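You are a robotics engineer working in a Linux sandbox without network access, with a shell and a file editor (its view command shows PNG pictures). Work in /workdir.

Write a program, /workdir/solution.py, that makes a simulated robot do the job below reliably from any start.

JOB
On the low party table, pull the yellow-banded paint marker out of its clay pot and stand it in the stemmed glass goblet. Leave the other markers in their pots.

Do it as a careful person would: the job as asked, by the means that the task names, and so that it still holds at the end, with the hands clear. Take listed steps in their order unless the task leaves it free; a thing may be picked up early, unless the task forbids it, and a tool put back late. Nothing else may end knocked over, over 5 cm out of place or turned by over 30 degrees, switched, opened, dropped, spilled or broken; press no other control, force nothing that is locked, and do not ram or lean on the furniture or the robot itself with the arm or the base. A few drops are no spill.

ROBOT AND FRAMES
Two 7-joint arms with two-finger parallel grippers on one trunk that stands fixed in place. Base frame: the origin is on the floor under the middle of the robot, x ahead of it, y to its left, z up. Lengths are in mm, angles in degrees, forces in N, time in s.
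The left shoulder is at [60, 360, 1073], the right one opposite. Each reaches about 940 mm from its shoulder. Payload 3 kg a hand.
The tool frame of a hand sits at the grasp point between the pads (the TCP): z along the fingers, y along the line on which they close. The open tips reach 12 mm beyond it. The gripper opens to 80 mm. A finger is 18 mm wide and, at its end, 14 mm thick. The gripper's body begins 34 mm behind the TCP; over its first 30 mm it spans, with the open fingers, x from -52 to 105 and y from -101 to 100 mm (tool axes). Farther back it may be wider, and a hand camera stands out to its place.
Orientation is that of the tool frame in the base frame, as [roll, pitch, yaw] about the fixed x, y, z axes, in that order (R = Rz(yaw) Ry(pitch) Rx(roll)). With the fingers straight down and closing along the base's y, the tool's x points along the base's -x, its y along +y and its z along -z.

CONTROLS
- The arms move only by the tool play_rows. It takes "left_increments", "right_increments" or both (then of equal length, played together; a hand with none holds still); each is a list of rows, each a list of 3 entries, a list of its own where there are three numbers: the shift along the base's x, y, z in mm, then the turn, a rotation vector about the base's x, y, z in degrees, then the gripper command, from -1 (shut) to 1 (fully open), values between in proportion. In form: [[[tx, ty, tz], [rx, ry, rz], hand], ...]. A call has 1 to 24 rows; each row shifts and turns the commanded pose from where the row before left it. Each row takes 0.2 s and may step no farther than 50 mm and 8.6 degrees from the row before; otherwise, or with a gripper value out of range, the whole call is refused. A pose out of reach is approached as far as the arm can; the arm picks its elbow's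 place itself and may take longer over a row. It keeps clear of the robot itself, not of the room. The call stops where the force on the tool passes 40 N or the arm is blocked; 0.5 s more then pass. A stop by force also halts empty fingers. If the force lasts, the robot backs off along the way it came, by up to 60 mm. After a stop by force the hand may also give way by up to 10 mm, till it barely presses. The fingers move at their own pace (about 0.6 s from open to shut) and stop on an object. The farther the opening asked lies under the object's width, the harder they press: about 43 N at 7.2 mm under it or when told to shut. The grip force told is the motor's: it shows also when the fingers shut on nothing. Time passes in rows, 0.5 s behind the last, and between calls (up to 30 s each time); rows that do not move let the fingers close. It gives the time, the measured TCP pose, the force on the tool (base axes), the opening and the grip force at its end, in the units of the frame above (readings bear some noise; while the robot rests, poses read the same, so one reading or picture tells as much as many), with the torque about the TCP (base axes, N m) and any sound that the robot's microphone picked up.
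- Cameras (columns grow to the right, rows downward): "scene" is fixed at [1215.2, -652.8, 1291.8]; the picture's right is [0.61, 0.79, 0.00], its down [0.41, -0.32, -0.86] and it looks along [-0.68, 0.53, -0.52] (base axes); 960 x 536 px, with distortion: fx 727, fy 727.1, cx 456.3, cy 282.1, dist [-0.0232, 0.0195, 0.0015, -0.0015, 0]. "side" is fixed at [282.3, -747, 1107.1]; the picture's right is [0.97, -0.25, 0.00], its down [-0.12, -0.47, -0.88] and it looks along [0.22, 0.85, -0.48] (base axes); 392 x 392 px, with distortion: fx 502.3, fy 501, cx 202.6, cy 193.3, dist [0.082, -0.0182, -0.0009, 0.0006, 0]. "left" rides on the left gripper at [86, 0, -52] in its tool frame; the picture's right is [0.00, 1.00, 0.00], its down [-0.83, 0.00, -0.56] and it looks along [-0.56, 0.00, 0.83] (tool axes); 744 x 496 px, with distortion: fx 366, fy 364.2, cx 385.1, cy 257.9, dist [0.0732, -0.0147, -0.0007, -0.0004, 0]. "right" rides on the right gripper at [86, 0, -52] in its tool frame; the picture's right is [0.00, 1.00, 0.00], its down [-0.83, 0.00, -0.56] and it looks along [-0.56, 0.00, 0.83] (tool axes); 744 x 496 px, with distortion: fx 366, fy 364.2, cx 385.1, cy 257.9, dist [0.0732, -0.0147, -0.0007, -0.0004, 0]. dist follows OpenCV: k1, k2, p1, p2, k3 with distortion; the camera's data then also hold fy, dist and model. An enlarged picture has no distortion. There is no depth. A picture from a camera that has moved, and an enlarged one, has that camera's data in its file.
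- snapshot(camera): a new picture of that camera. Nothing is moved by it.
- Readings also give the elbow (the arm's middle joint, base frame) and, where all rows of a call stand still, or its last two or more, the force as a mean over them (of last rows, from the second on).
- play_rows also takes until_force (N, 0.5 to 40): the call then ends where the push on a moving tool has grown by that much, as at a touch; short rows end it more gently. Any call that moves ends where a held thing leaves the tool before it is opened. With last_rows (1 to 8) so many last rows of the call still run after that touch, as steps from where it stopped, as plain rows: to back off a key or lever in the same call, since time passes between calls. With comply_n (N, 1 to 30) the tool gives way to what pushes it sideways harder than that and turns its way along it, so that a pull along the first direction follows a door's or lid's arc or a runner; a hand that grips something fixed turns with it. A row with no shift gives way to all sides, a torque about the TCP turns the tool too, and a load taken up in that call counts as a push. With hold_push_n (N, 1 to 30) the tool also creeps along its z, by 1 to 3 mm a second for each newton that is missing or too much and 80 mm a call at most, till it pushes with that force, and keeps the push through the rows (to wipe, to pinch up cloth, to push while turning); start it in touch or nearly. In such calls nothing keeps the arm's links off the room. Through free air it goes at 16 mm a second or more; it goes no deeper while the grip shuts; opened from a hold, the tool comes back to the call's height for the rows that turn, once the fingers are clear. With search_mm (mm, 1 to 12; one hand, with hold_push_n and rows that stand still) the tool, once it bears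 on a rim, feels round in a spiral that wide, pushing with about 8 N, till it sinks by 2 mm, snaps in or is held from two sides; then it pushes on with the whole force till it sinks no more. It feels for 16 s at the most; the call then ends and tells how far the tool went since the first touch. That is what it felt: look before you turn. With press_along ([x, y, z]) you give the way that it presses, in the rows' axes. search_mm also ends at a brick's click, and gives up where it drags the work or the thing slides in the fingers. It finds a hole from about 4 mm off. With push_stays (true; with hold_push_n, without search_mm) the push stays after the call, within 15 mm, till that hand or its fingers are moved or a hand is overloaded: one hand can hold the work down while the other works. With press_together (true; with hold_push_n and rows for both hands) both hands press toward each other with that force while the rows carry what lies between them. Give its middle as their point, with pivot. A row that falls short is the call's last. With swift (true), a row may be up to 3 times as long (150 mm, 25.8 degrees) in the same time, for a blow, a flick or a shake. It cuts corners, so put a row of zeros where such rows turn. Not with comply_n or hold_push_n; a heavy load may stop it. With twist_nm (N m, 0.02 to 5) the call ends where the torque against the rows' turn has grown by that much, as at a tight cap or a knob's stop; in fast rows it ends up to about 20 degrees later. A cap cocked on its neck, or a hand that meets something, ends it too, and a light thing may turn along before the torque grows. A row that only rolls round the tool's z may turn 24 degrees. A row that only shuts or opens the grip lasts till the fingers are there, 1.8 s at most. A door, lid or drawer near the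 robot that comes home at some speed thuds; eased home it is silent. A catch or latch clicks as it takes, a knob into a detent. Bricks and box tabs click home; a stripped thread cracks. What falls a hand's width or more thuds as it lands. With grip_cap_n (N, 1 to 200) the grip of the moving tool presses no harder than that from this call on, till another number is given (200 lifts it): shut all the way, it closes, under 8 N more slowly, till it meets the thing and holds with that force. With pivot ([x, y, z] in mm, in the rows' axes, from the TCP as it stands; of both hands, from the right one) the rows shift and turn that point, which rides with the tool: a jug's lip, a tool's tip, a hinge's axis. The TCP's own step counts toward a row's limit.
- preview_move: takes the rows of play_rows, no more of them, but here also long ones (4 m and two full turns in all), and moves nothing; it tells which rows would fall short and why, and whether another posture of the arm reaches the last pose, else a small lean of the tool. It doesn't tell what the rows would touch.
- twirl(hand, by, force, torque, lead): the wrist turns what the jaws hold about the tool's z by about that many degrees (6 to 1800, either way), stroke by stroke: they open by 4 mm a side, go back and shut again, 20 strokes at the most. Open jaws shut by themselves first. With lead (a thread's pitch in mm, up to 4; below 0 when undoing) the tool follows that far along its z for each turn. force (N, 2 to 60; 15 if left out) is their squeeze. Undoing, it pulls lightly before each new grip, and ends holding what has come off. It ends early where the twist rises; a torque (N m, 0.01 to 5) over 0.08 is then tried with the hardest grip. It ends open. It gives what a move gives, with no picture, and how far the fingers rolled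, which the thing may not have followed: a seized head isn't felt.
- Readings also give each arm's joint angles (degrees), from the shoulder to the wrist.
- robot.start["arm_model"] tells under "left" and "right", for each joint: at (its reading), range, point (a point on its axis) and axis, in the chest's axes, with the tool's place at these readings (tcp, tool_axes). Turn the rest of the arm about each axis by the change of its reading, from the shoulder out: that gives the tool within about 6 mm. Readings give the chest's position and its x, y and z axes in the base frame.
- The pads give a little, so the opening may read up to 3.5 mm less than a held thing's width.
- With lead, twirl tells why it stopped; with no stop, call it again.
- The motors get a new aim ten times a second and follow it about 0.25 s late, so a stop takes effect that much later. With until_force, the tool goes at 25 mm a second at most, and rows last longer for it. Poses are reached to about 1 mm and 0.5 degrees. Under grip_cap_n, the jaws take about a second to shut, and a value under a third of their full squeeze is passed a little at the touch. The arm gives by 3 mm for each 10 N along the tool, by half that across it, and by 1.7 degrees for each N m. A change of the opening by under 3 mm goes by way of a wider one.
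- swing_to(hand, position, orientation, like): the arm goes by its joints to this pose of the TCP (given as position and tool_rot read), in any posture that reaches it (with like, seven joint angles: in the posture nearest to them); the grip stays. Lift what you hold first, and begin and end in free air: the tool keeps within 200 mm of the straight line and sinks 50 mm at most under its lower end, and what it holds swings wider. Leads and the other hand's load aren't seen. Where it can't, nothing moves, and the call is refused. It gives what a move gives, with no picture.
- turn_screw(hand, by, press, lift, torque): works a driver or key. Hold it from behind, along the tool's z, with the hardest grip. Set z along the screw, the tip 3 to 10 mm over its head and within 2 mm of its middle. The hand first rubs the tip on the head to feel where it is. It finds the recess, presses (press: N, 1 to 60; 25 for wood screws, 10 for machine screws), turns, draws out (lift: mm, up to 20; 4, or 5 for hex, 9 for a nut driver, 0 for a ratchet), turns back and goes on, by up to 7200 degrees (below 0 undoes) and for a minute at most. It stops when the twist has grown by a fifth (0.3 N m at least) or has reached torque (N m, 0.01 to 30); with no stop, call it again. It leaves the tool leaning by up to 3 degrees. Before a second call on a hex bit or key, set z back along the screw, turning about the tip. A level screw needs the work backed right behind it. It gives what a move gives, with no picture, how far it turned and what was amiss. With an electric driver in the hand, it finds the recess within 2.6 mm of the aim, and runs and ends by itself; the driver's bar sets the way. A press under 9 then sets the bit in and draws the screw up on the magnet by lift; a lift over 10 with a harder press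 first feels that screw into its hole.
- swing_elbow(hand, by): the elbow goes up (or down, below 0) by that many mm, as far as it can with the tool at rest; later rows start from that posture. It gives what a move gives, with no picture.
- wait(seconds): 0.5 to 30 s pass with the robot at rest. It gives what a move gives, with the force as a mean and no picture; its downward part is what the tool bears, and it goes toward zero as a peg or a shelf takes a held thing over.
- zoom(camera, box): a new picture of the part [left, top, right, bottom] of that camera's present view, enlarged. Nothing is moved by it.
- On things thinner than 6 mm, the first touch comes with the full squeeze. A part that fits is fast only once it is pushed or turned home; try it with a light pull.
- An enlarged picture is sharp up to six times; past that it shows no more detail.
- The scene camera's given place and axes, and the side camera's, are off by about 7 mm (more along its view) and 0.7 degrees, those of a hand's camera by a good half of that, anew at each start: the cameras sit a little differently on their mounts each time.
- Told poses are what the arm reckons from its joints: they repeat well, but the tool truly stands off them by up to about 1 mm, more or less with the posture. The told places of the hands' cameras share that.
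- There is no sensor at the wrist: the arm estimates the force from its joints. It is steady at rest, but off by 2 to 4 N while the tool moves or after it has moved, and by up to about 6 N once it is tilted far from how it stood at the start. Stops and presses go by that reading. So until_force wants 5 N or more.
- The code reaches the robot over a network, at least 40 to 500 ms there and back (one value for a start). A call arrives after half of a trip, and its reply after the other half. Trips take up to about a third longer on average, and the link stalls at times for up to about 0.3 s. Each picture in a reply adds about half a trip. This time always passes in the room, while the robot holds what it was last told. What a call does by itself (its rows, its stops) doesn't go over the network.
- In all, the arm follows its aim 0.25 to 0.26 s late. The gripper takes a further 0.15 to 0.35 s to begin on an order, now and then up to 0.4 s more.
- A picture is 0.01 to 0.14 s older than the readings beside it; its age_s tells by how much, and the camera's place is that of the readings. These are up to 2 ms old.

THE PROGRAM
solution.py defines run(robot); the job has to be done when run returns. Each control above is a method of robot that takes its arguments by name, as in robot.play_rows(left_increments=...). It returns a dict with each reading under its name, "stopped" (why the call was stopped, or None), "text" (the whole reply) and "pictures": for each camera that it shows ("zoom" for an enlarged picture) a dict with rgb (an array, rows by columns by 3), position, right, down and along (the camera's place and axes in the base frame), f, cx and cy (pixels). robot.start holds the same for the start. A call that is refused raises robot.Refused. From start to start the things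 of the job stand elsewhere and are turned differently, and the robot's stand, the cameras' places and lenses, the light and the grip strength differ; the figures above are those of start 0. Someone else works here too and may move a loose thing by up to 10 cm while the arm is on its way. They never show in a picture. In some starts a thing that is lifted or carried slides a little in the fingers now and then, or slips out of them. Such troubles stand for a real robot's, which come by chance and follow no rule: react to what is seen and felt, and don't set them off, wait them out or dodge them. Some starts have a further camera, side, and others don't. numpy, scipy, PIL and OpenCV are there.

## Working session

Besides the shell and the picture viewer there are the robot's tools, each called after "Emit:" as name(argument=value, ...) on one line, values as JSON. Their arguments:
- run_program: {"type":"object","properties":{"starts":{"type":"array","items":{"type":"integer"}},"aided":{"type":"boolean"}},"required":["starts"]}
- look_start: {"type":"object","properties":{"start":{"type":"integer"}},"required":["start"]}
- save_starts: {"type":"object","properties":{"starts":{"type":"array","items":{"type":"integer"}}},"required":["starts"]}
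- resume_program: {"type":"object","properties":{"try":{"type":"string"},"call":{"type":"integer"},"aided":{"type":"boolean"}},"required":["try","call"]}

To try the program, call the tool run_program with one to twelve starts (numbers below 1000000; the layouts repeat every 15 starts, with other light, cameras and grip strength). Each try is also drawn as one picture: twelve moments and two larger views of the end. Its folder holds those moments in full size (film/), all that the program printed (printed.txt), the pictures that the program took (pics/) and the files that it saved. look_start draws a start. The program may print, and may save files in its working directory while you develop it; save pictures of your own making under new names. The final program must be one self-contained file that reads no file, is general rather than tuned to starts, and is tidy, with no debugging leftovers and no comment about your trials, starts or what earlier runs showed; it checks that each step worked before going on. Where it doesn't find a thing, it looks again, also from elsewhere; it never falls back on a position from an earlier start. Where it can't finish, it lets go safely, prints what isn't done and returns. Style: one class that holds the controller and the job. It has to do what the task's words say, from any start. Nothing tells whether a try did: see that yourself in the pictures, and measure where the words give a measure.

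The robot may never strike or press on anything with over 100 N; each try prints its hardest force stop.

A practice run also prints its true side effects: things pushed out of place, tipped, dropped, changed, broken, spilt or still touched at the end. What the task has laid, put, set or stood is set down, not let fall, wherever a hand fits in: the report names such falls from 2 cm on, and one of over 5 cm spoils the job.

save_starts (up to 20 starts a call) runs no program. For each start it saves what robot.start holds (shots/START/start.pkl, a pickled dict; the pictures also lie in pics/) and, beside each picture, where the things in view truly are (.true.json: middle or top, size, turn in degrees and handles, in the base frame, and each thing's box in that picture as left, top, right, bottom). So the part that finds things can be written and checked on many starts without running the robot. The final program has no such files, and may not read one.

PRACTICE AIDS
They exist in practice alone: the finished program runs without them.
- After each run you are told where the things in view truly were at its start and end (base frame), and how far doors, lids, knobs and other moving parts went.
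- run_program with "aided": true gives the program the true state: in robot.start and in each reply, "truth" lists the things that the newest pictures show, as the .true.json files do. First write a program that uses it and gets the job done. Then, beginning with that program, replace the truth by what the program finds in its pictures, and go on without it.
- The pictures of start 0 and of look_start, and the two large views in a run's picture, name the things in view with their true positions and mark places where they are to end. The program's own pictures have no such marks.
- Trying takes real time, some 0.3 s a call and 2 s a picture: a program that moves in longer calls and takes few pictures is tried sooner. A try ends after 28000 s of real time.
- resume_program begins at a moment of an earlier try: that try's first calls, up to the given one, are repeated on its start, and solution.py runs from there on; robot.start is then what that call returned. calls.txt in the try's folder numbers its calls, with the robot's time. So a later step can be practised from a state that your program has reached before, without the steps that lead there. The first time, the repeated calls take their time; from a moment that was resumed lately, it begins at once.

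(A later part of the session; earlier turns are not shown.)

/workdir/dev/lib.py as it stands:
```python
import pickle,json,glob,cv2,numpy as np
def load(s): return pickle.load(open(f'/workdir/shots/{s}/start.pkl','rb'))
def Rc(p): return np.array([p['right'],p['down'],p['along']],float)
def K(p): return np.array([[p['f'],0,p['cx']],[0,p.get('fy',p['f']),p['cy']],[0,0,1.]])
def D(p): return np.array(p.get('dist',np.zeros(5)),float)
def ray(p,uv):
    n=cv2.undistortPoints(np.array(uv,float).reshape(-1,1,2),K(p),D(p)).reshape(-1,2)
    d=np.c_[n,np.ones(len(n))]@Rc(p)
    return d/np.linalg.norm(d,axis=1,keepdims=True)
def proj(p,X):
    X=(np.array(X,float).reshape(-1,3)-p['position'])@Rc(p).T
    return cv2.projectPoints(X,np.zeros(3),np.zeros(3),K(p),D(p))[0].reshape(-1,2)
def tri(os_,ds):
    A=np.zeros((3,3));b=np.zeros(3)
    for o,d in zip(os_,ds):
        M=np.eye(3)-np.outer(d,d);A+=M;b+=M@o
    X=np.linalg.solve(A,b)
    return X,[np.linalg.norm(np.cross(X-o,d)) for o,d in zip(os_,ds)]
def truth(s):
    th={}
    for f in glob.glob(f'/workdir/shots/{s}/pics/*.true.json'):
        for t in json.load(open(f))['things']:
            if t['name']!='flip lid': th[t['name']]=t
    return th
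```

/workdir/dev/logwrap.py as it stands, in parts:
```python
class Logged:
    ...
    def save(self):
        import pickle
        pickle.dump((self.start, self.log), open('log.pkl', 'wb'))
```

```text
truly, at the start (base frame, mm): yellow-banded paint marker middle [461.0, -65.0, 474.0], turned 89.0 degrees; glass goblet middle [599.0, 75.0, 490.0], turned 47.0 degrees; flip lid middle [525.0, 303.0, 548.0], turned to -0.0 degrees (shut 0.0, open 150.0); flip lid middle [490.0, 289.0, 548.0], turned to -0.0 degrees (shut 0.0, open 150.0); flip lid middle [473.0, 257.0, 548.0], turned to -0.0 degrees (shut 0.0, open 150.0); flip lid middle [524.0, 341.0, 548.0], turned to -0.0 degrees (shut 0.0, open 150.0); flip lid middle [437.0, 261.0, 548.0], turned to -0.0 degrees (shut 0.0, open 150.0); flip lid middle [457.0, 318.0, 548.0], turned to -0.0 degrees (shut 0.0, open 150.0); flip lid middle [483.0, 344.0, 548.0], turned to -0.0 degrees (shut 0.0, open 150.0); flip lid middle [551.0, 369.0, 548.0], turned to -0.0 degrees (shut 0.0, open 150.0); flip lid middle [429.0, 297.0, 548.0], turned to -0.0 degrees (shut 0.0, open 150.0); flip lid middle [510.0, 380.0, 548.0], turned to -0.0 degrees (shut 0.0, open 150.0); flip lid middle [400.0, 255.0, 548.0], turned to -0.0 degrees (shut 0.0, open 150.0); flip lid middle [442.0, 363.0, 548.0], turned to -0.0 degrees (shut 0.0, open 150.0); flip lid middle [474.0, 392.0, 548.0], turned to -0.0 degrees (shut 0.0, open 150.0); flip lid middle [540.0, 407.0, 548.0], turned to -0.0 degrees (shut 0.0, open 150.0)
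truly, at the end (base frame, mm): yellow-banded paint marker middle [601.0, 71.0, 532.0], turned 105.0 degrees; glass goblet middle [599.0, 75.0, 490.0], turned 47.0 degrees; glass bud vase middle [386.0, 1.0, 526.0], turned 90.0 degrees; purple-banded paint marker middle [505.0, -79.0, 474.0], turned 91.0 degrees; pink-banded paint marker middle [430.0, -107.0, 474.0], turned 90.0 degrees; black-banded paint marker middle [440.0, -115.0, 472.0], turned 94.0 degrees; red-banded paint marker middle [442.0, -131.0, 474.0], turned 91.0 degrees; orange-banded paint marker middle [504.0, -127.0, 475.0], turned 89.0 degrees; teal-banded paint marker middle [461.0, -143.0, 474.0], turned 91.0 degrees; blue-banded paint marker middle [487.0, -141.0, 474.0], turned 88.0 degrees; flameless candle middle [478.0, 110.0, 473.0], turned -120.0 degrees; flip lid middle [473.0, 257.0, 548.0], turned to -0.0 degrees (shut 0.0, open 150.0); flip lid middle [400.0, 255.0, 548.0], turned to -0.0 degrees (shut 0.0, open 150.0); flip lid middle [437.0, 261.0, 548.0], turned to -0.0 degrees (shut 0.0, open 150.0); medium clay pot middle [471.0, -104.0, 453.0], turned 126.0 degrees; flip lid middle [442.0, 490.0, 548.0], turned to -0.0 degrees (shut 0.0, open 150.0)
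truly, parts that move: flip lid turns from 0 (shut) to 150 (open) degrees: -0 at the start, -0 to -0 on the way, -0 at the end; flip lid turns from 0 (shut) to 150 (open) degrees: -0 at the start, -0 to -0 on the way, -0 at the end; flip lid turns from 0 (shut) to 150 (open) degrees: -0 at the start, -0 to -0 on the way, -0 at the end; flip lid turns from 0 (shut) to 150 (open) degrees: -0 at the start, -0 to -0 on the way, -0 at the end; flip lid turns from 0 (shut) to 150 (open) degrees: -0 at the start, -0 to -0 on the way, -0 at the end; flip lid turns from 0 (shut) to 150 (open) degrees: -0 at the start, -0 to -0 on the way, -0 at the end; flip lid turns from 0 (shut) to 150 (open) degrees: -0 at the start, -0 to -0 on the way, -0 at the end; flip lid turns from 0 (shut) to 150 (open) degrees: -0 at the start, -0 to -0 on the way, -0 at the end
Setback: from close by, the marker is not seen in its place.
The yellow-banded marker stands in the goblet.

start 600304: the program ran to its end; ended at 85 s after 68 calls; force stops 0; side effects: none; picture: runs/016_start600304/film.png
truly, at the start (base frame, mm): yellow-banded paint marker middle [461.0, -115.0, 474.0], turned 89.0 degrees; glass goblet middle [591.0, -6.0, 490.0], turned -94.0 degrees; flip lid middle [473.0, 207.0, 548.0], turned to -0.0 degrees (shut 0.0, open 150.0); flip lid middle [525.0, 253.0, 548.0], turned to -0.0 degrees (shut 0.0, open 150.0); flip lid middle [490.0, 239.0, 548.0], turned to -0.0 degrees (shut 0.0, open 150.0); flip lid middle [437.0, 211.0, 548.0], turned to -0.0 degrees (shut 0.0, open 150.0); flip lid middle [524.0, 291.0, 548.0], turned to -0.0 degrees (shut 0.0, open 150.0); flip lid middle [457.0, 268.0, 548.0], turned to -0.0 degrees (shut 0.0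, open 150.0); flip lid middle [429.0, 247.0, 548.0], turned to -0.0 degrees (shut 0.0, open 150.0); flip lid middle [483.0, 294.0, 548.0], turned to -0.0 degrees (shut 0.0, open 150.0); flip lid middle [400.0, 205.0, 548.0], turned to -0.0 degrees (shut 0.0, open 150.0); flip lid middle [551.0, 319.0, 548.0], turned to -0.0 degrees (shut 0.0, open 150.0); flip lid middle [510.0, 330.0, 548.0], turned to -0.0 degrees (shut 0.0, open 150.0); flip lid middle [386.0, 235.0, 548.0], turned to -0.0 degrees (shut 0.0, open 150.0); flip lid middle [398.0, 267.0, 548.0], turned to -0.0 degrees (shut 0.0, open 150.0); flip lid middle [442.0, 313.0, 548.0], turned to -0.0 degrees (shut 0.0, open 150.0)
truly, at the end (base frame, mm): yellow-banded paint marker middle [591.0, -7.0, 532.0], turned 90.0 degrees; glass goblet middle [591.0, -6.0, 490.0], turned -94.0 degrees; carnation posy middle [408.0, 593.0, 603.0], turned 90.0 degrees; glass bud vase middle [386.0, -49.0, 526.0], turned 90.0 degrees; purple-banded paint marker middle [505.0, -129.0, 474.0], turned 91.0 degrees; pink-banded paint marker middle [430.0, -157.0, 474.0], turned 90.0 degrees; black-banded paint marker middle [440.0, -165.0, 472.0], turned 94.0 degrees; red-banded paint marker middle [442.0, -181.0, 474.0], turned 91.0 degrees; teal-banded paint marker middle [461.0, -193.0, 474.0], turned 91.0 degrees; orange-banded paint marker middle [504.0, -177.0, 475.0], turned 89.0 degrees; blue-banded paint marker middle [487.0, -191.0, 474.0], turned 88.0 degrees; flameless candle middle [478.0, 60.0, 473.0], turned -120.0 degrees; medium clay pot middle [471.0, -154.0, 453.0], turned 126.0 degrees; flip lid middle [400.0, 205.0, 548.0], turned to -0.0 degrees (shut 0.0, open 150.0); flip lid middle [473.0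, 207.0, 548.0], turned to -0.0 degrees (shut 0.0, open 150.0); flip lid middle [437.0, 211.0, 548.0], turned to -0.0 degrees (shut 0.0, open 150.0)
truly, parts that move: flip lid turns from 0 (shut) to 150 (open) degrees: -0 at the start, -0 to -0 on the way, -0 at the end; flip lid turns from 0 (shut) to 150 (open) degrees: -0 at the start, -0 to -0 on the way, -0 at the end; flip lid turns from 0 (shut) to 150 (open) degrees: -0 at the start, -0 to -0 on the way, -0 at the end; flip lid turns from 0 (shut) to 150 (open) degrees: -0 at the start, -0 to -0 on the way, -0 at the end; flip lid turns from 0 (shut) to 150 (open) degrees: -0 at the start, -0 to -0 on the way, -0 at the end; flip lid turns from 0 (shut) to 150 (open) degrees: -0 at the start, -0 to -0 on the way, -0 at the end; flip lid turns from 0 (shut) to 150 (open) degrees: -0 at the start, -0 to -0 on the way, -0 at the end; flip lid turns from 0 (shut) to 150 (open) degrees: -0 at the start, -0 to -0 on the way, -0 at the end
The yellow-banded marker stands in the goblet.

start 713105: the program ran to its end; ended at 107 s after 68 calls; force stops 0; side effects: none; picture: runs/016_start713105/film.png
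truly, at the start (base frame, mm): yellow-banded paint marker middle [461.0, -65.0, 474.0], turned 89.0 degrees; glass goblet middle [608.0, 50.0, 490.0], turned -8.0 degrees; flip lid middle [473.0, 257.0, 548.0], turned to -0.0 degrees (shut 0.0, open 150.0); flip lid middle [437.0, 261.0, 548.0], turned to -0.0 degrees (shut 0.0, open 150.0); flip lid middle [490.0, 289.0, 548.0], turned to -0.0 degrees (shut 0.0, open 150.0); flip lid middle [525.0, 303.0, 548.0], turned to -0.0 degrees (shut 0.0, open 150.0); flip lid middle [400.0, 255.0, 548.0], turned to -0.0 degrees (shut 0.0, open 150.0); flip lid middle [428.0, 297.0, 548.0], turned to -0.0 degrees (shut 0.0, open 150.0); flip lid middle [457.0, 318.0, 548.0], turned to -0.0 degrees (shut 0.0, open 150.0); flip lid middle [386.0, 286.0, 548.0], turned to -0.0 degrees (shut 0.0, open 150.0); flip lid middle [524.0, 341.0, 548.0], turned to -0.0 degrees (shut 0.0, open 150.0); flip lid middle [483.0, 344.0, 548.0], turned to -0.0 degrees (shut 0.0, open 150.0); flip lid middle [398.0, 318.0, 548.0], turned to -0.0 degrees (shut 0.0, open 150.0); flip lid middle [352.0, 288.0, 548.0], turned to -0.0 degrees (shut 0.0, open 150.0); flip lid middle [442.0, 363.0, 548.0], turned to -0.0 degrees (shut 0.0, open 150.0); flip lid middle [551.0, 369.0, 548.0], turned to -0.0 degrees (shut 0.0, open 150.0)
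truly, at the end (base frame, mm): yellow-banded paint marker middle [609.0, 47.0, 532.0], turned 73.0 degrees; glass goblet middle [608.0, 50.0, 490.0], turned -8.0 degrees; carnation posy middle [407.0, 643.0, 603.0], turned 90.0 degrees; glass bud vase middle [386.0, 1.0, 526.0], turned 90.0 degrees; purple-banded paint marker middle [505.0, -79.0, 474.0], turned 91.0 degrees; pink-banded paint marker middle [430.0, -107.0, 474.0], turned 90.0 degrees; black-banded paint marker middle [440.0, -115.0, 472.0], turned 94.0 degrees; red-banded paint marker middle [442.0, -131.0, 474.0], turned 91.0 degrees; orange-banded paint marker middle [504.0, -127.0, 475.0], turned 89.0 degrees; teal-banded paint marker middle [461.0, -142.0, 474.0], turned 91.0 degrees; blue-banded paint marker middle [487.0, -141.0, 474.0], turned 88.0 degrees; flameless candle middle [478.0, 110.0, 473.0], turned -120.0 degrees; medium clay pot middle [472.0, -103.0, 453.0], turned 126.0 degrees; flip lid middle [473.0, 257.0, 548.0], turned to -0.0 degrees (shut 0.0, open 150.0); flip lid middle [400.0, 255.0, 548.0], turned to -0.0 degrees (shut 0.0, open 150.0); flip lid middle [437.0, 261.0, 548.0], turned to -0.0 degrees (shut 0.0, open 150.0)
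truly, parts that move: flip lid turns from 0 (shut) to 150 (open) degrees: -0 at the start, -0 to -0 on the way, -0 at the end; flip lid turns from 0 (shut) to 150 (open) degrees: -0 at the start, -0 to -0 on the way, -0 at the end; flip lid turns from 0 (shut) to 150 (open) degrees: -0 at the start, -0 to -0 on the way, -0 at the end; flip lid turns from 0 (shut) to 150 (open) degrees: -0 at the start, -0 to -0 on the way, -0 at the end; flip lid turns from 0 (shut) to 150 (open) degrees: -0 at the start, -0 to -0 on the way, -0 at the end; flip lid turns from 0 (shut) to 150 (open) degrees: -0 at the start, -0 to -0 on the way, -0 at the end; flip lid turns from 0 (shut) to 150 (open) degrees: -0 at the start, -0 to -0 on the way, -0 at the end; flip lid turns from 0 (shut) to 150 (open) degrees: -0 at the start, -0 to -0 on the way, -0 at the end
The yellow-banded marker stands in the goblet.

start 840006: the program ran to its end; ended at 88 s after 68 calls; force stops 0; side effects: none; picture: runs/016_start840006/film.png
truly, at the start (base frame, mm): yellow-banded paint marker middle [461.0, -65.0, 474.0], turned 89.0 degrees; glass goblet middle [590.0, 56.0, 490.0], turned -155.0 degrees; flip lid middle [525.0, 303.0, 548.0], turned to -0.0 degrees (shut 0.0, open 150.0); flip lid middle [524.0, 341.0, 548.0], turned to -0.0 degrees (shut 0.0, open 150.0); flip lid middle [490.0, 289.0, 548.0], turned to -0.0 degrees (shut 0.0, open 150.0); flip lid middle [551.0, 369.0, 548.0], turned to -0.0 degrees (shut 0.0, open 150.0); flip lid middle [473.0, 257.0, 548.0], turned to -0.0 degrees (shut 0.0, open 150.0); flip lid middle [483.0, 344.0, 548.0], turned to -0.0 degrees (shut 0.0, open 150.0); flip lid middle [510.0, 380.0, 548.0], turned to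 -0.0 degrees (shut 0.0, open 150.0); flip lid middle [457.0, 318.0, 548.0], turned to -0.0 degrees (shut 0.0, open 150.0); flip lid middle [540.0, 407.0, 548.0], turned to -0.0 degrees (shut 0.0, open 150.0); flip lid middle [437.0, 261.0, 548.0], turned to -0.0 degrees (shut 0.0, open 150.0); flip lid middle [429.0, 297.0, 548.0], turned to -0.0 degrees (shut 0.0, open 150.0); flip lid middle [474.0, 392.0, 548.0], turned to -0.0 degrees (shut 0.0, open 150.0); blue-banded paint marker middle [487.0, -141.0, 474.0], turned 88.0 degrees; flip lid middle [501.0, 416.0, 548.0], turned to -0.0 degrees (shut 0.0, open 150.0)
truly, at the end (base frame, mm): yellow-banded paint marker middle [591.0, 54.0, 532.0], turned 75.0 degrees; glass goblet middle [590.0, 56.0, 490.0], turned -155.0 degrees; glass bud vase middle [386.0, 1.0, 526.0], turned 90.0 degrees; purple-banded paint marker middle [505.0, -79.0, 474.0], turned 91.0 degrees; pink-banded paint marker middle [430.0, -107.0, 474.0], turned 90.0 degrees; black-banded paint marker middle [440.0, -115.0, 472.0], turned 94.0 degrees; red-banded paint marker middle [442.0, -131.0, 474.0], turned 91.0 degrees; teal-banded paint marker middle [461.0, -143.0, 474.0], turned 91.0 degrees; orange-banded paint marker middle [504.0, -127.0, 475.0], turned 89.0 degrees; blue-banded paint marker middle [487.0, -141.0, 474.0], turned 88.0 degrees; flameless candle middle [478.0, 110.0, 473.0], turned -120.0 degrees; medium clay pot middle [471.0, -104.0, 453.0], turned 126.0 degrees; flip lid middle [400.0, 255.0, 548.0], turned to -0.0 degrees (shut 0.0, open 150.0); flip lid middle [473.0, 257.0, 548.0], turned to -0.0 degrees (shut 0.0, open 150.0); flip lid middle [437.0, 261.0, 548.0], turned to -0.0 degrees (shut 0.0, open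 150.0)
truly, parts that move: flip lid turns from 0 (shut) to 150 (open) degrees: -0 at the start, -0 to -0 on the way, -0 at the end; flip lid turns from 0 (shut) to 150 (open) degrees: -0 at the start, -0 to -0 on the way, -0 at the end; flip lid turns from 0 (shut) to 150 (open) degrees: -0 at the start, -0 to -0 on the way, -0 at the end; flip lid turns from 0 (shut) to 150 (open) degrees: -0 at the start, -0 to -0 on the way, -0 at the end; flip lid turns from 0 (shut) to 150 (open) degrees: -0 at the start, -0 to -0 on the way, -0 at the end; flip lid turns from 0 (shut) to 150 (open) degrees: -0 at the start, -0 to -0 on the way, -0 at the end; flip lid turns from 0 (shut) to 150 (open) degrees: -0 at the start, -0 to -0 on the way, -0 at the end; flip lid turns from 0 (shut) to 150 (open) degrees: -0 at the start, -0 to -0 on the way, -0 at the end
The yellow-banded marker stands in the goblet.

start 903008: the program ran to its end; ended at 99 s after 68 calls; force stops 0; side effects: none; picture: runs/016_start903008/film.png
truly, at the start (base frame, mm): yellow-banded paint marker middle [461.0, -65.0, 474.0], turned 89.0 degrees; glass goblet middle [583.0, 114.0, 490.0], turned 172.0 degrees; flip lid middle [525.0, 303.0, 548.0], turned to -0.0 degrees (shut 0.0, open 150.0); flip lid middle [524.0, 341.0, 548.0], turned to -0.0 degrees (shut 0.0, open 150.0); flip lid middle [551.0, 369.0, 548.0], turned to -0.0 degrees (shut 0.0, open 150.0); flip lid middle [490.0, 289.0, 548.0], turned to -0.0 degrees (shut 0.0, open 150.0); flip lid middle [510.0, 380.0, 548.0], turned to -0.0 degrees (shut 0.0, open 150.0); flip lid middle [483.0, 344.0, 548.0], turned to -0.0 degrees (shut 0.0, open 150.0); flip lid middle [540.0, 408.0, 548.0],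 turned to -0.0 degrees (shut 0.0, open 150.0); flip lid middle [473.0, 257.0, 548.0], turned to -0.0 degrees (shut 0.0, open 150.0); flip lid middle [457.0, 318.0, 548.0], turned to -0.0 degrees (shut 0.0, open 150.0); flip lid middle [500.0, 417.0, 548.0], turned to -0.0 degrees (shut 0.0, open 150.0); flip lid middle [474.0, 392.0, 548.0], turned to -0.0 degrees (shut 0.0, open 150.0); flip lid middle [437.0, 261.0, 548.0], turned to -0.0 degrees (shut 0.0, open 150.0); flip lid middle [442.0, 363.0, 548.0], turned to -0.0 degrees (shut 0.0, open 150.0); flip lid middle [428.0, 297.0, 548.0], turned to -0.0 degrees (shut 0.0, open 150.0)
truly, at the end (base frame, mm): yellow-banded paint marker middle [584.0, 111.0, 532.0], turned 59.0 degrees; glass goblet middle [583.0, 114.0, 490.0], turned 172.0 degrees; carnation posy middle [407.0, 643.0, 603.0], turned 90.0 degrees; glass bud vase middle [386.0, 1.0, 526.0], turned 90.0 degrees; purple-banded paint marker middle [505.0, -79.0, 474.0], turned 91.0 degrees; pink-banded paint marker middle [430.0, -107.0, 474.0], turned 90.0 degrees; flip lid middle [400.0, 255.0, 548.0], turned to -0.0 degrees (shut 0.0, open 150.0); flip lid middle [473.0, 257.0, 548.0], turned to -0.0 degrees (shut 0.0, open 150.0); flameless candle middle [478.0, 110.0, 473.0], turned -120.0 degrees; black-banded paint marker middle [440.0, -115.0, 472.0], turned 94.0 degrees; flip lid middle [437.0, 261.0, 548.0], turned to -0.0 degrees (shut 0.0, open 150.0); red-banded paint marker middle [442.0, -131.0, 474.0], turned 91.0 degrees; orange-banded paint marker middle [504.0, -127.0, 475.0], turned 89.0 degrees; teal-banded paint marker middle [461.0, -142.0, 474.0], turned 91.0 degrees; blue-banded paint marker middle [487.0, -141.0, 474.0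], turned 88.0 degrees; flip lid middle [386.0, 286.0, 548.0], turned to -0.0 degrees (shut 0.0, open 150.0)
truly, parts that move: flip lid turns from 0 (shut) to 150 (open) degrees: -0 at the start, -0 to -0 on the way, -0 at the end; flip lid turns from 0 (shut) to 150 (open) degrees: -0 at the start, -0 to -0 on the way, -0 at the end; flip lid turns from 0 (shut) to 150 (open) degrees: -0 at the start, -0 to -0 on the way, -0 at the end; flip lid turns from 0 (shut) to 150 (open) degrees: -0 at the start, -0 to -0 on the way, -0 at the end; flip lid turns from 0 (shut) to 150 (open) degrees: -0 at the start, -0 to -0 on the way, -0 at the end; flip lid turns from 0 (shut) to 150 (open) degrees: -0 at the start, -0 to -0 on the way, -0 at the end; flip lid turns from 0 (shut) to 150 (open) degrees: -0 at the start, -0 to -0 on the way, -0 at the end; flip lid turns from 0 (shut) to 150 (open) degrees: -0 at the start, -0 to -0 on the way, -0 at the end
The yellow-banded marker stands in the goblet.

start 177009: the program ran to its end; ended at 98 s after 68 calls; force stops 0; side effects: none; picture: runs/016_start177009/film.png
truly, at the start (base frame, mm): yellow-banded paint marker middle [511.0, -114.0, 474.0], turned 89.0 degrees; glass goblet middle [643.0, 4.0, 490.0], turned 131.0 degrees; flip lid middle [575.0, 253.0, 548.0], turned to -0.0 degrees (shut 0.0, open 150.0); flip lid middle [540.0, 239.0, 548.0], turned to -0.0 degrees (shut 0.0, open 150.0); flip lid middle [523.0, 207.0, 548.0], turned to -0.0 degrees (shut 0.0, open 150.0); flip lid middle [574.0, 291.0, 548.0], turned to -0.0 degrees (shut 0.0, open 150.0); flip lid middle [601.0, 319.0, 548.0], turned to -0.0 degrees (shut 0.0, open 150.0); flip lid middle [533.0, 294.0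, 548.0], turned to -0.0 degrees (shut 0.0, open 150.0); flip lid middle [487.0, 211.0, 548.0], turned to -0.0 degrees (shut 0.0, open 150.0); flip lid middle [507.0, 268.0, 548.0], turned to -0.0 degrees (shut 0.0, open 150.0); flip lid middle [560.0, 330.0, 548.0], turned to -0.0 degrees (shut 0.0, open 150.0); flip lid middle [590.0, 358.0, 548.0], turned to -0.0 degrees (shut 0.0, open 150.0); flip lid middle [479.0, 247.0, 548.0], turned to -0.0 degrees (shut 0.0, open 150.0); paint bottle middle [575.0, 253.0, 497.0], turned 47.0 degrees; flip lid middle [450.0, 205.0, 548.0], turned to -0.0 degrees (shut 0.0, open 150.0); paint bottle middle [539.0, 240.0, 497.0], turned 64.0 degrees
truly, at the end (base frame, mm): yellow-banded paint marker middle [645.0, -4.0, 532.0], turned 95.0 degrees; glass goblet middle [643.0, 4.0, 490.0], turned 131.0 degrees; carnation posy middle [457.0, 593.0, 603.0], turned 90.0 degrees; glass bud vase middle [436.0, -49.0, 526.0], turned 90.0 degrees; purple-banded paint marker middle [555.0, -129.0, 474.0], turned 91.0 degrees; pink-banded paint marker middle [480.0, -157.0, 474.0], turned 90.0 degrees; black-banded paint marker middle [490.0, -165.0, 472.0], turned 94.0 degrees; red-banded paint marker middle [492.0, -181.0, 474.0], turned 91.0 degrees; orange-banded paint marker middle [554.0, -177.0, 475.0], turned 89.0 degrees; teal-banded paint marker middle [511.0, -192.0, 474.0], turned 91.0 degrees; blue-banded paint marker middle [537.0, -191.0, 474.0], turned 88.0 degrees; flameless candle middle [528.0, 60.0, 473.0], turned -120.0 degrees; medium clay pot middle [522.0, -153.0, 453.0], turned 126.0 degrees; flip lid middle [450.0, 205.0, 548.0], turned to -0.0 degrees (shut 0.0, open 150.0); flip lid middle [523.0, 207.0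, 548.0], turned to -0.0 degrees (shut 0.0, open 150.0); flip lid middle [487.0, 211.0, 548.0], turned to -0.0 degrees (shut 0.0, open 150.0)
truly, parts that move: flip lid turns from 0 (shut) to 150 (open) degrees: -0 at the start, -0 to -0 on the way, -0 at the end; flip lid turns from 0 (shut) to 150 (open) degrees: -0 at the start, -0 to -0 on the way, -0 at the end; flip lid turns from 0 (shut) to 150 (open) degrees: -0 at the start, -0 to -0 on the way, -0 at the end; flip lid turns from 0 (shut) to 150 (open) degrees: -0 at the start, -0 to -0 on the way, -0 at the end; flip lid turns from 0 (shut) to 150 (open) degrees: -0 at the start, -0 to -0 on the way, -0 at the end; flip lid turns from 0 (shut) to 150 (open) degrees: -0 at the start, -0 to -0 on the way, -0 at the end; flip lid turns from 0 (shut) to 150 (open) degrees: -0 at the start, -0 to -0 on the way, -0 at the end; flip lid turns from 0 (shut) to 150 (open) degrees: -0 at the start, -0 to -0 on the way, -0 at the end
The yellow-banded marker stands in the goblet.

start 255010: the program ran to its end; ended at 96 s after 68 calls; force stops 0; side effects: none; picture: runs/016_start255010/film.png
truly, at the start (base frame, mm): yellow-banded paint marker middle [461.0, -65.0, 474.0], turned 89.0 degrees; glass goblet middle [606.0, 93.0, 490.0], turned -171.0 degrees; flip lid middle [525.0, 303.0, 548.0], turned to -0.0 degrees (shut 0.0, open 150.0); flip lid middle [473.0, 257.0, 548.0], turned to -0.0 degrees (shut 0.0, open 150.0); flip lid middle [490.0, 289.0, 548.0], turned to -0.0 degrees (shut 0.0, open 150.0); flip lid middle [524.0, 341.0, 548.0], turned to -0.0 degrees (shut 0.0, open 150.0); flip lid middle [437.0, 261.0, 548.0], turned to -0.0 degrees (shut 0.0, open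 150.0); flip lid middle [457.0, 318.0, 548.0], turned to -0.0 degrees (shut 0.0, open 150.0); flip lid middle [551.0, 369.0, 548.0], turned to -0.0 degrees (shut 0.0, open 150.0); flip lid middle [483.0, 344.0, 548.0], turned to -0.0 degrees (shut 0.0, open 150.0); flip lid middle [428.0, 297.0, 548.0], turned to -0.0 degrees (shut 0.0, open 150.0); flip lid middle [400.0, 255.0, 548.0], turned to -0.0 degrees (shut 0.0, open 150.0); flip lid middle [510.0, 380.0, 548.0], turned to -0.0 degrees (shut 0.0, open 150.0); flip lid middle [540.0, 408.0, 548.0], turned to -0.0 degrees (shut 0.0, open 150.0); flip lid middle [386.0, 286.0, 548.0], turned to -0.0 degrees (shut 0.0, open 150.0); flip lid middle [442.0, 363.0, 548.0], turned to -0.0 degrees (shut 0.0, open 150.0)
truly, at the end (base frame, mm): yellow-banded paint marker middle [609.0, 90.0, 532.0], turned 59.0 degrees; glass goblet middle [606.0, 93.0, 490.0], turned -171.0 degrees; carnation posy middle [407.0, 643.0, 603.0], turned 90.0 degrees; glass bud vase middle [386.0, 1.0, 526.0], turned 90.0 degrees; purple-banded paint marker middle [505.0, -79.0, 474.0], turned 91.0 degrees; pink-banded paint marker middle [430.0, -107.0, 474.0], turned 90.0 degrees; black-banded paint marker middle [440.0, -115.0, 472.0], turned 94.0 degrees; red-banded paint marker middle [440.0, -130.0, 474.0], turned 91.0 degrees; orange-banded paint marker middle [506.0, -124.0, 475.0], turned 88.0 degrees; teal-banded paint marker middle [456.0, -141.0, 474.0], turned 92.0 degrees; flameless candle middle [478.0, 110.0, 473.0], turned -120.0 degrees; blue-banded paint marker middle [489.0, -140.0, 474.0], turned 88.0 degrees; flip lid middle [473.0, 257.0, 548.0], turned to -0.0 degrees (shut 0.0, open 150.0); flip lid middle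 [400.0, 255.0, 548.0], turned to -0.0 degrees (shut 0.0, open 150.0); flip lid middle [437.0, 261.0, 548.0], turned to -0.0 degrees (shut 0.0, open 150.0); medium clay pot middle [472.0, -103.0, 453.0], turned 126.0 degrees
truly, parts that move: flip lid turns from 0 (shut) to 150 (open) degrees: -0 at the start, -0 to -0 on the way, -0 at the end; flip lid turns from 0 (shut) to 150 (open) degrees: -0 at the start, -0 to -0 on the way, -0 at the end; flip lid turns from 0 (shut) to 150 (open) degrees: -0 at the start, -0 to -0 on the way, -0 at the end; flip lid turns from 0 (shut) to 150 (open) degrees: -0 at the start, -0 to -0 on the way, -0 at the end; flip lid turns from 0 (shut) to 150 (open) degrees: -0 at the start, -0 to -0 on the way, -0 at the end; flip lid turns from 0 (shut) to 150 (open) degrees: -0 at the start, -0 to -0 on the way, -0 at the end; flip lid turns from 0 (shut) to 150 (open) degrees: -0 at the start, -0 to -0 on the way, -0 at the end; flip lid turns from 0 (shut) to 150 (open) degrees: -0 at the start, -0 to -0 on the way, -0 at the end
The yellow-banded marker stands in the goblet.

start 333011: the program ran to its end; ended at 86 s after 68 calls; force stops 0; side effects: none; picture: runs/016_start333011/film.png
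truly, at the start (base frame, mm): yellow-banded paint marker middle [461.0, -65.0, 474.0], turned 89.0 degrees; glass goblet middle [592.0, 70.0, 490.0], turned -38.0 degrees; flip lid middle [473.0, 257.0, 548.0], turned to -0.0 degrees (shut 0.0, open 150.0); flip lid middle [490.0, 289.0, 548.0], turned to -0.0 degrees (shut 0.0, open 150.0); flip lid middle [525.0, 303.0, 548.0], turned to -0.0 degrees (shut 0.0, open 150.0); flip lid middle [437.0, 261.0, 548.0], turned to -0.0 degrees (shut 0.0, open 150.0); flip lid middle [457.0, 318.0, 548.0], turned to -0.0 degrees (shut 0.0, open 150.0); flip lid middle [524.0, 341.0, 548.0], turned to -0.0 degrees (shut 0.0, open 150.0); flip lid middle [429.0, 297.0, 548.0], turned to -0.0 degrees (shut 0.0, open 150.0); flip lid middle [483.0, 344.0, 548.0], turned to -0.0 degrees (shut 0.0, open 150.0); flip lid middle [400.0, 255.0, 548.0], turned to -0.0 degrees (shut 0.0, open 150.0); flip lid middle [551.0, 369.0, 548.0], turned to -0.0 degrees (shut 0.0, open 150.0); flip lid middle [510.0, 380.0, 548.0], turned to -0.0 degrees (shut 0.0, open 150.0); flip lid middle [386.0, 285.0, 548.0], turned to -0.0 degrees (shut 0.0, open 150.0); flip lid middle [442.0, 363.0, 548.0], turned to -0.0 degrees (shut 0.0, open 150.0); flip lid middle [398.0, 317.0, 548.0], turned to -0.0 degrees (shut 0.0, open 150.0)
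truly, at the end (base frame, mm): yellow-banded paint marker middle [594.0, 68.0, 532.0], turned 74.0 degrees; glass goblet middle [592.0, 70.0, 490.0], turned -38.0 degrees; carnation posy middle [408.0, 643.0, 603.0], turned 90.0 degrees; glass bud vase middle [386.0, 1.0, 526.0], turned 90.0 degrees; purple-banded paint marker middle [505.0, -79.0, 474.0], turned 91.0 degrees; pink-banded paint marker middle [430.0, -107.0, 474.0], turned 90.0 degrees; black-banded paint marker middle [440.0, -115.0, 472.0], turned 94.0 degrees; red-banded paint marker middle [442.0, -131.0, 474.0], turned 91.0 degrees; orange-banded paint marker middle [504.0, -127.0, 475.0], turned 89.0 degrees; teal-banded paint marker middle [461.0, -143.0, 474.0], turned 91.0 degrees; blue-banded paint marker middle [487.0, -141.0, 474.0], turned 88.0 degrees; flameless candle middle [478.0, 110.0, 473.0], turned -120.0 degrees; flip lid middle [473.0, 257.0, 548.0], turned to -0.0 degrees (shut 0.0, open 150.0); flip lid middle [400.0, 255.0, 548.0], turned to -0.0 degrees (shut 0.0, open 150.0); flip lid middle [437.0, 261.0, 548.0], turned to -0.0 degrees (shut 0.0, open 150.0); medium clay pot middle [471.0, -104.0, 453.0], turned 126.0 degrees
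truly, parts that move: flip lid turns from 0 (shut) to 150 (open) degrees: -0 at the start, -0 to -0 on the way, -0 at the end; flip lid turns from 0 (shut) to 150 (open) degrees: -0 at the start, -0 to -0 on the way, -0 at the end; flip lid turns from 0 (shut) to 150 (open) degrees: -0 at the start, -0 to -0 on the way, -0 at the end; flip lid turns from 0 (shut) to 150 (open) degrees: -0 at the start, -0 to -0 on the way, -0 at the end; flip lid turns from 0 (shut) to 150 (open) degrees: -0 at the start, -0 to -0 on the way, -0 at the end; flip lid turns from 0 (shut) to 150 (open) degrees: -0 at the start, -0 to -0 on the way, -0 at the end; flip lid turns from 0 (shut) to 150 (open) degrees: -0 at the start, -0 to -0 on the way, -0 at the end; flip lid turns from 0 (shut) to 150 (open) degrees: -0 at the start, -0 to -0 on the way, -0 at the end
The yellow-banded marker stands in the goblet.

start 468012: the program ran to its end; ended at 87 s after 68 calls; force stops 0; side effects: none; picture: runs/016_start468012/film.png
truly, at the start (base frame, mm): yellow-banded paint marker middle [461.0, -115.0, 474.0], turned 89.0 degrees; glass goblet middle [576.0, 41.0, 490.0], turned -179.0 degrees; flip lid middle [473.0, 207.0, 548.0], turned to -0.0 degrees (shut 0.0, open 150.0); flip lid middle [525.0, 253.0, 548.0], turned to -0.0 degrees (shut 0.0, open 150.0); flip lid middle [490.0, 239.0, 548.0], turned to -0.0 degrees (shut 0.0, open 150.0); flip lid middle [437.0, 211.0, 548.0], turned to -0.0 degrees (shut 0.0, open 150.0); flip lid middle [524.0, 291.0, 548.0], turned to -0.0 degrees (shut 0.0, open 150.0); flip lid middle [457.0, 268.0, 548.0], turned to -0.0 degrees (shut 0.0, open 150.0); flip lid middle [429.0, 247.0, 548.0], turned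 to -0.0 degrees (shut 0.0, open 150.0); flip lid middle [400.0, 205.0, 548.0], turned to -0.0 degrees (shut 0.0, open 150.0); flip lid middle [483.0, 294.0, 548.0], turned to -0.0 degrees (shut 0.0, open 150.0); flip lid middle [551.0, 319.0, 548.0], turned to -0.0 degrees (shut 0.0, open 150.0); flip lid middle [510.0, 330.0, 548.0], turned to -0.0 degrees (shut 0.0, open 150.0); flip lid middle [386.0, 236.0, 548.0], turned to -0.0 degrees (shut 0.0, open 150.0); flip lid middle [398.0, 268.0, 548.0], turned to -0.0 degrees (shut 0.0, open 150.0); flip lid middle [442.0, 313.0, 548.0], turned to -0.0 degrees (shut 0.0, open 150.0)
truly, at the end (base frame, mm): yellow-banded paint marker middle [581.0, 36.0, 532.0], turned 90.0 degrees; glass goblet middle [576.0, 41.0, 490.0], turned -179.0 degrees; carnation posy middle [407.0, 593.0, 603.0], turned 90.0 degrees; glass bud vase middle [386.0, -49.0, 526.0], turned 90.0 degrees; purple-banded paint marker middle [505.0, -129.0, 474.0], turned 91.0 degrees; pink-banded paint marker middle [430.0, -157.0, 474.0], turned 90.0 degrees; black-banded paint marker middle [440.0, -165.0, 472.0], turned 94.0 degrees; red-banded paint marker middle [442.0, -181.0, 474.0], turned 91.0 degrees; flameless candle middle [478.0, 60.0, 473.0], turned -120.0 degrees; orange-banded paint marker middle [504.0, -177.0, 475.0], turned 89.0 degrees; teal-banded paint marker middle [461.0, -192.0, 474.0], turned 91.0 degrees; flip lid middle [400.0, 205.0, 548.0], turned to -0.0 degrees (shut 0.0, open 150.0); blue-banded paint marker middle [487.0, -191.0, 474.0], turned 88.0 degrees; flip lid middle [473.0, 207.0, 548.0], turned to -0.0 degrees (shut 0.0, open 150.0); flip lid middle [437.0, 211.0, 548.0], turned to -0.0 degrees (shut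 0.0, open 150.0); medium clay pot middle [472.0, -153.0, 453.0], turned 126.0 degrees
truly, parts that move: flip lid turns from 0 (shut) to 150 (open) degrees: -0 at the start, -0 to -0 on the way, -0 at the end; flip lid turns from 0 (shut) to 150 (open) degrees: -0 at the start, -0 to -0 on the way, -0 at the end; flip lid turns from 0 (shut) to 150 (open) degrees: -0 at the start, -0 to -0 on the way, -0 at the end; flip lid turns from 0 (shut) to 150 (open) degrees: -0 at the start, -0 to -0 on the way, -0 at the end; flip lid turns from 0 (shut) to 150 (open) degrees: -0 at the start, -0 to -0 on the way, -0 at the end; flip lid turns from 0 (shut) to 150 (open) degrees: -0 at the start, -0 to -0 on the way, -0 at the end; flip lid turns from 0 (shut) to 150 (open) degrees: -0 at the start, -0 to -0 on the way, -0 at the end; flip lid turns from 0 (shut) to 150 (open) degrees: -0 at the start, -0 to -0 on the way, -0 at the end
The yellow-banded marker stands in the goblet.
```

View /workdir/runs/016_start519003/film.png

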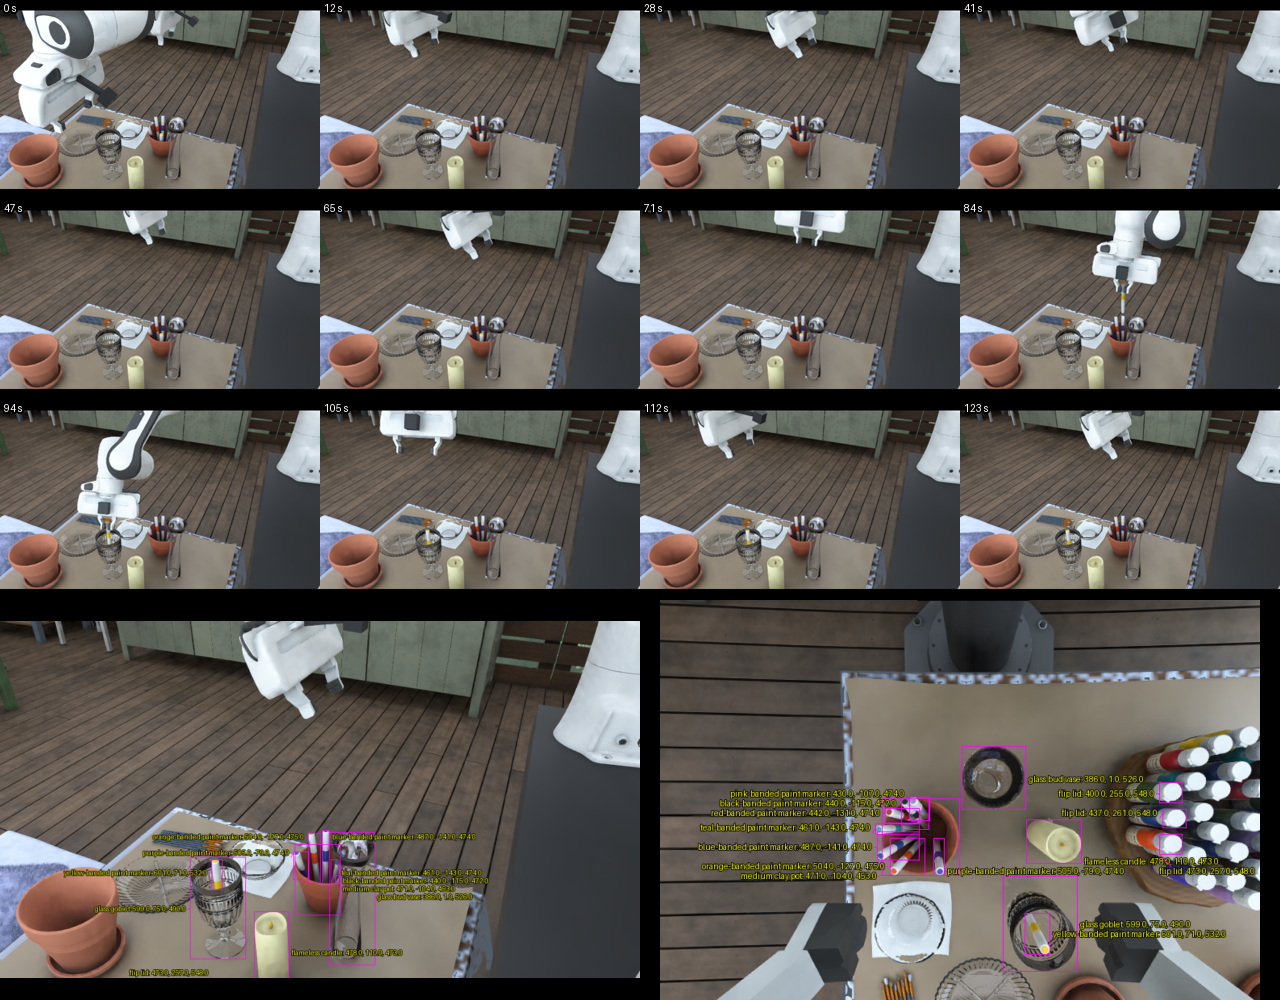

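```bash
cd /workdir; cp solution.py dev/solution_run016.py; ls runs/016_start519003 runs/016_start519003/pics | head -70; cat runs/016_start519003/calls.txt | cut -c1-170 | sed -n 15,50p; ls shots/10/pics; python3 - <<'E'
import json,glob
for f in glob.glob('/workdir/shots/10/pics/*.true.json'):
    d=json.load(open(f))
    items=d if isinstance(d,list) else d.get('things',d)
    for t in items:
        if isinstance(t,dict) and 'marker' in str(t.get('name','')): print(f.split('/')[-1],t['name'],t.get('middle'))
E
```

```text
runs/016_start519003:
calls.txt
film
film.png
pics
printed.txt
solution.py

runs/016_start519003/pics:
000_left.json
000_left.png
000_right.json
000_right.png
000_scene.json
000_scene.png
000_side.json
000_side.png
009_right.json
009_right.png
012_right.json
012_right.png
016_right.json
016_right.png
019_right.json
019_right.png
022_right.json
022_right.png
025_right.json
025_right.png
034_right.json
034_right.png
036_right.json
036_right.png
043_right.json
043_right.png
046_right.json
046_right.png
049_right.json
049_right.png
052_right.json
052_right.png
056_right.json
056_right.png
059_right.json
059_right.png
068_right.json
068_right.png
070_right.json
070_right.png
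075_right.json
075_right.png
080_right.json
080_right.png
095_right.json
095_right.png
098_right.json
098_right.png
102_right.json
102_right.png
105_right.json
105_right.png
108_right.json
108_right.png
111_right.json
111_right.png
15 11.9 s preview_move
16 13.1 s play_rows
17 13.2 s snapshot
18 13.3 s preview_move
19 14.5 s play_rows
20 14.6 s snapshot
21 14.7 s preview_move
22 16.3 s play_rows
23 16.3 s snapshot
24 28.0 s preview_move
25 28.3 s preview_move
26 29.6 s play_rows
27 32.0 s play_rows
28 34.8 s play_rows
29 36.6 s play_rows
30 36.6 s snapshot
31 38.4 s play_rows
32 38.5 s snapshot
33 41.5 s play_rows
34 42.8 s play_rows
35 42.9 s preview_move
36 47.5 s play_rows
37 47.5 s snapshot
38 47.7 s preview_move
39 48.9 s play_rows
40 48.9 s snapshot
41 49.0 s preview_move
42 50.4 s play_rows
43 50.5 s snapshot
44 50.6 s preview_move
45 51.8 s play_rows
46 51.9 s snapshot
47 52.0 s preview_move
48 53.2 s play_rows
49 53.3 s snapshot
50 53.4 s preview_move
000_left.json
000_left.png
000_left.true.json
000_right.json
000_right.png
000_right.true.json
000_scene.json
000_scene.png
000_scene.true.json
000_side.json
000_side.png
000_side.true.json
000_side.true.json yellow-banded paint marker None
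000_scene.true.json yellow-banded paint marker None
000_right.true.json yellow-banded paint marker None
000_left.true.json yellow-banded paint marker None
```

```bash
cd /workdir; python3 - <<'E'
from PIL import Image
d='runs/016_start519003/pics/'
ims=[Image.open(d+n+'_right.png').convert('RGB') for n in ('034','036','068','070')]
W,H=ims[0].size
s=Image.new('RGB',(2*W,2*H))
for i,m in enumerate(ims): s.paste(m,((i%2)*W,(i//2)*H))
s.save('dev/a.png')
E
python3 - <<'E'
import json
d=json.load(open('/workdir/shots/10/pics/000_scene.true.json'))
print(str(d)[:600])
E
ls runs | tail -40; cat dev/rep.py; cat dev/logwrap.py; cat dev/devrun.py
```

```text
{'time_s': 0.0, 'things': [{'name': 'yellow-banded paint marker', 'centre': [461.0, -65.0, 474.0], 'size': [13.0, 11.0, 136.0], 'yaw': 89.0, 'tilt': 14, 'foot_top_z': [407.0, 542.0], 'box': [388, 380, 408, 426]}, {'name': 'glass goblet', 'centre': [606.0, 93.0, 490.0], 'size': [85.0, 85.0, 179.0], 'yaw': -171.0, 'tilt': 0, 'foot_top_z': [400.0, 579.0], 'box': [516, 415, 606, 567]}, {'name': 'flip lid', 'centre': [473.0, 257.0, 548.0], 'handles': [[483.0, 248.0, 550.0]], 'moves': 'turns', 'axis': [-0.68, -0.73, 0.0], 'pivot': [463.0, 266.0, 543.0], 'now': -0.0, 'shut_open': [0.0, 150.0], 'box':
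009_start7068
009_start8074
010_start0
010_start1
010_start2
011_start12345
011_start135790
011_start23456
011_start34567
011_start45678
011_start56789
011_start67891
011_start78912
011_start89123
011_start91234
012_start0
012_start1
012_start2
012_start7
013_start0
013_start1
013_start2
014_start0
014_start1
014_start2
015_start0
015_start2
015_start7
016_start177009
016_start240007
016_start255010
016_start310516
016_start333011
016_start402002
016_start468012
016_start519003
016_start600304
016_start713105
016_start840006
016_start903008
from lib import *
import time,os
def klass(extra=''):
    ns={}
    exec(''.join(open(f).read() for f in sorted(glob.glob('/workdir/dev/parts/[0-8]*.py')))+extra,ns)
    return ns['MarkerJob']
class R:
    class Refused(Exception): pass
    def preview_move(s,**k): return {'text':'every row is in reach'}
def replay(d,J=None):
    "job, list of (index, view)"
    J=J or klass()
    start,log=pickle.load(open(d+'/log.pkl','rb')); r=R(); r.start=start; j=J(r); V=[]
    for i,(name,kw,out) in enumerate(log):
        if name=='snapshot':
            if kw['camera'] not in('left','right'): continue
            j.hand=kw['camera']; v=j.develop(out['pictures'][j.hand]); v.rgb=out['pictures'][j.hand]['rgb']; v.i=i; v.now=j.now; V.append(v)
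        elif 'right_position' in out: j.now=out
    return j,V


class Logged:
    def __init__(self, robot):
        self.r = robot; self.start = robot.start; self.Refused = robot.Refused; self.log = []
    def __getattr__(self, name):
        def call(**kw):
            out = getattr(self.r, name)(**kw); self.log.append((name, kw, out)); return out
        return call
    def save(self):
        import pickle
        pickle.dump((self.start, self.log), open('log.pkl', 'wb'))


def run(robot):
    import traceback
    r = Logged(robot); j = globals().get('Hooked', MarkerJob)(r); notes = []
    def wrap(name, show):
        f = getattr(j, name)
        def g(*a, **k):
            out = f(*a, **k)
            notes.append(f"{len(r.log)} t={j.now['time_s']} {name} {show(out)}")
            return out
        setattr(j, name, g)
    rd = lambda x: None if x is None else np.round(x, 2).tolist()
    yt = lambda a: (round(np.degrees(np.arctan2(*a.apply([1, 0, 0])[1::-1])) % 360), rd(a.apply([0, 0, 1])))
    mk = lambda m: None if m is None else (rd(m.top), rd(m.axis), rd(getattr(m, 'fits', 0)))
    wrap('find_rim', rd); wrap('find_marker', mk)
    wrap('plan_grasp', lambda g: g and (g.bend, yt(g.approach[-1][1])))
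    wrap('plan_standing', lambda a: None if a is None else yt(a[1]))
    wrap('fit_held', lambda m: rd(m.fits)); wrap('shows_hold', lambda v: (mk(j.held), j.gap())); wrap('check_goblet', lambda v: rd(j.rim))
    wrap('carrying_height', rd); wrap('feel_down', lambda o: (o, rd(j.position())))
    wrap('aim_at_marker', lambda o: mk(j.marker))
    wrap('pick', lambda o: rd(j.source[0]))
    try:
        j.run()
    finally:
        r.save(); open('notes.txt', 'w').write('\n'.join(notes) + '\n')
```

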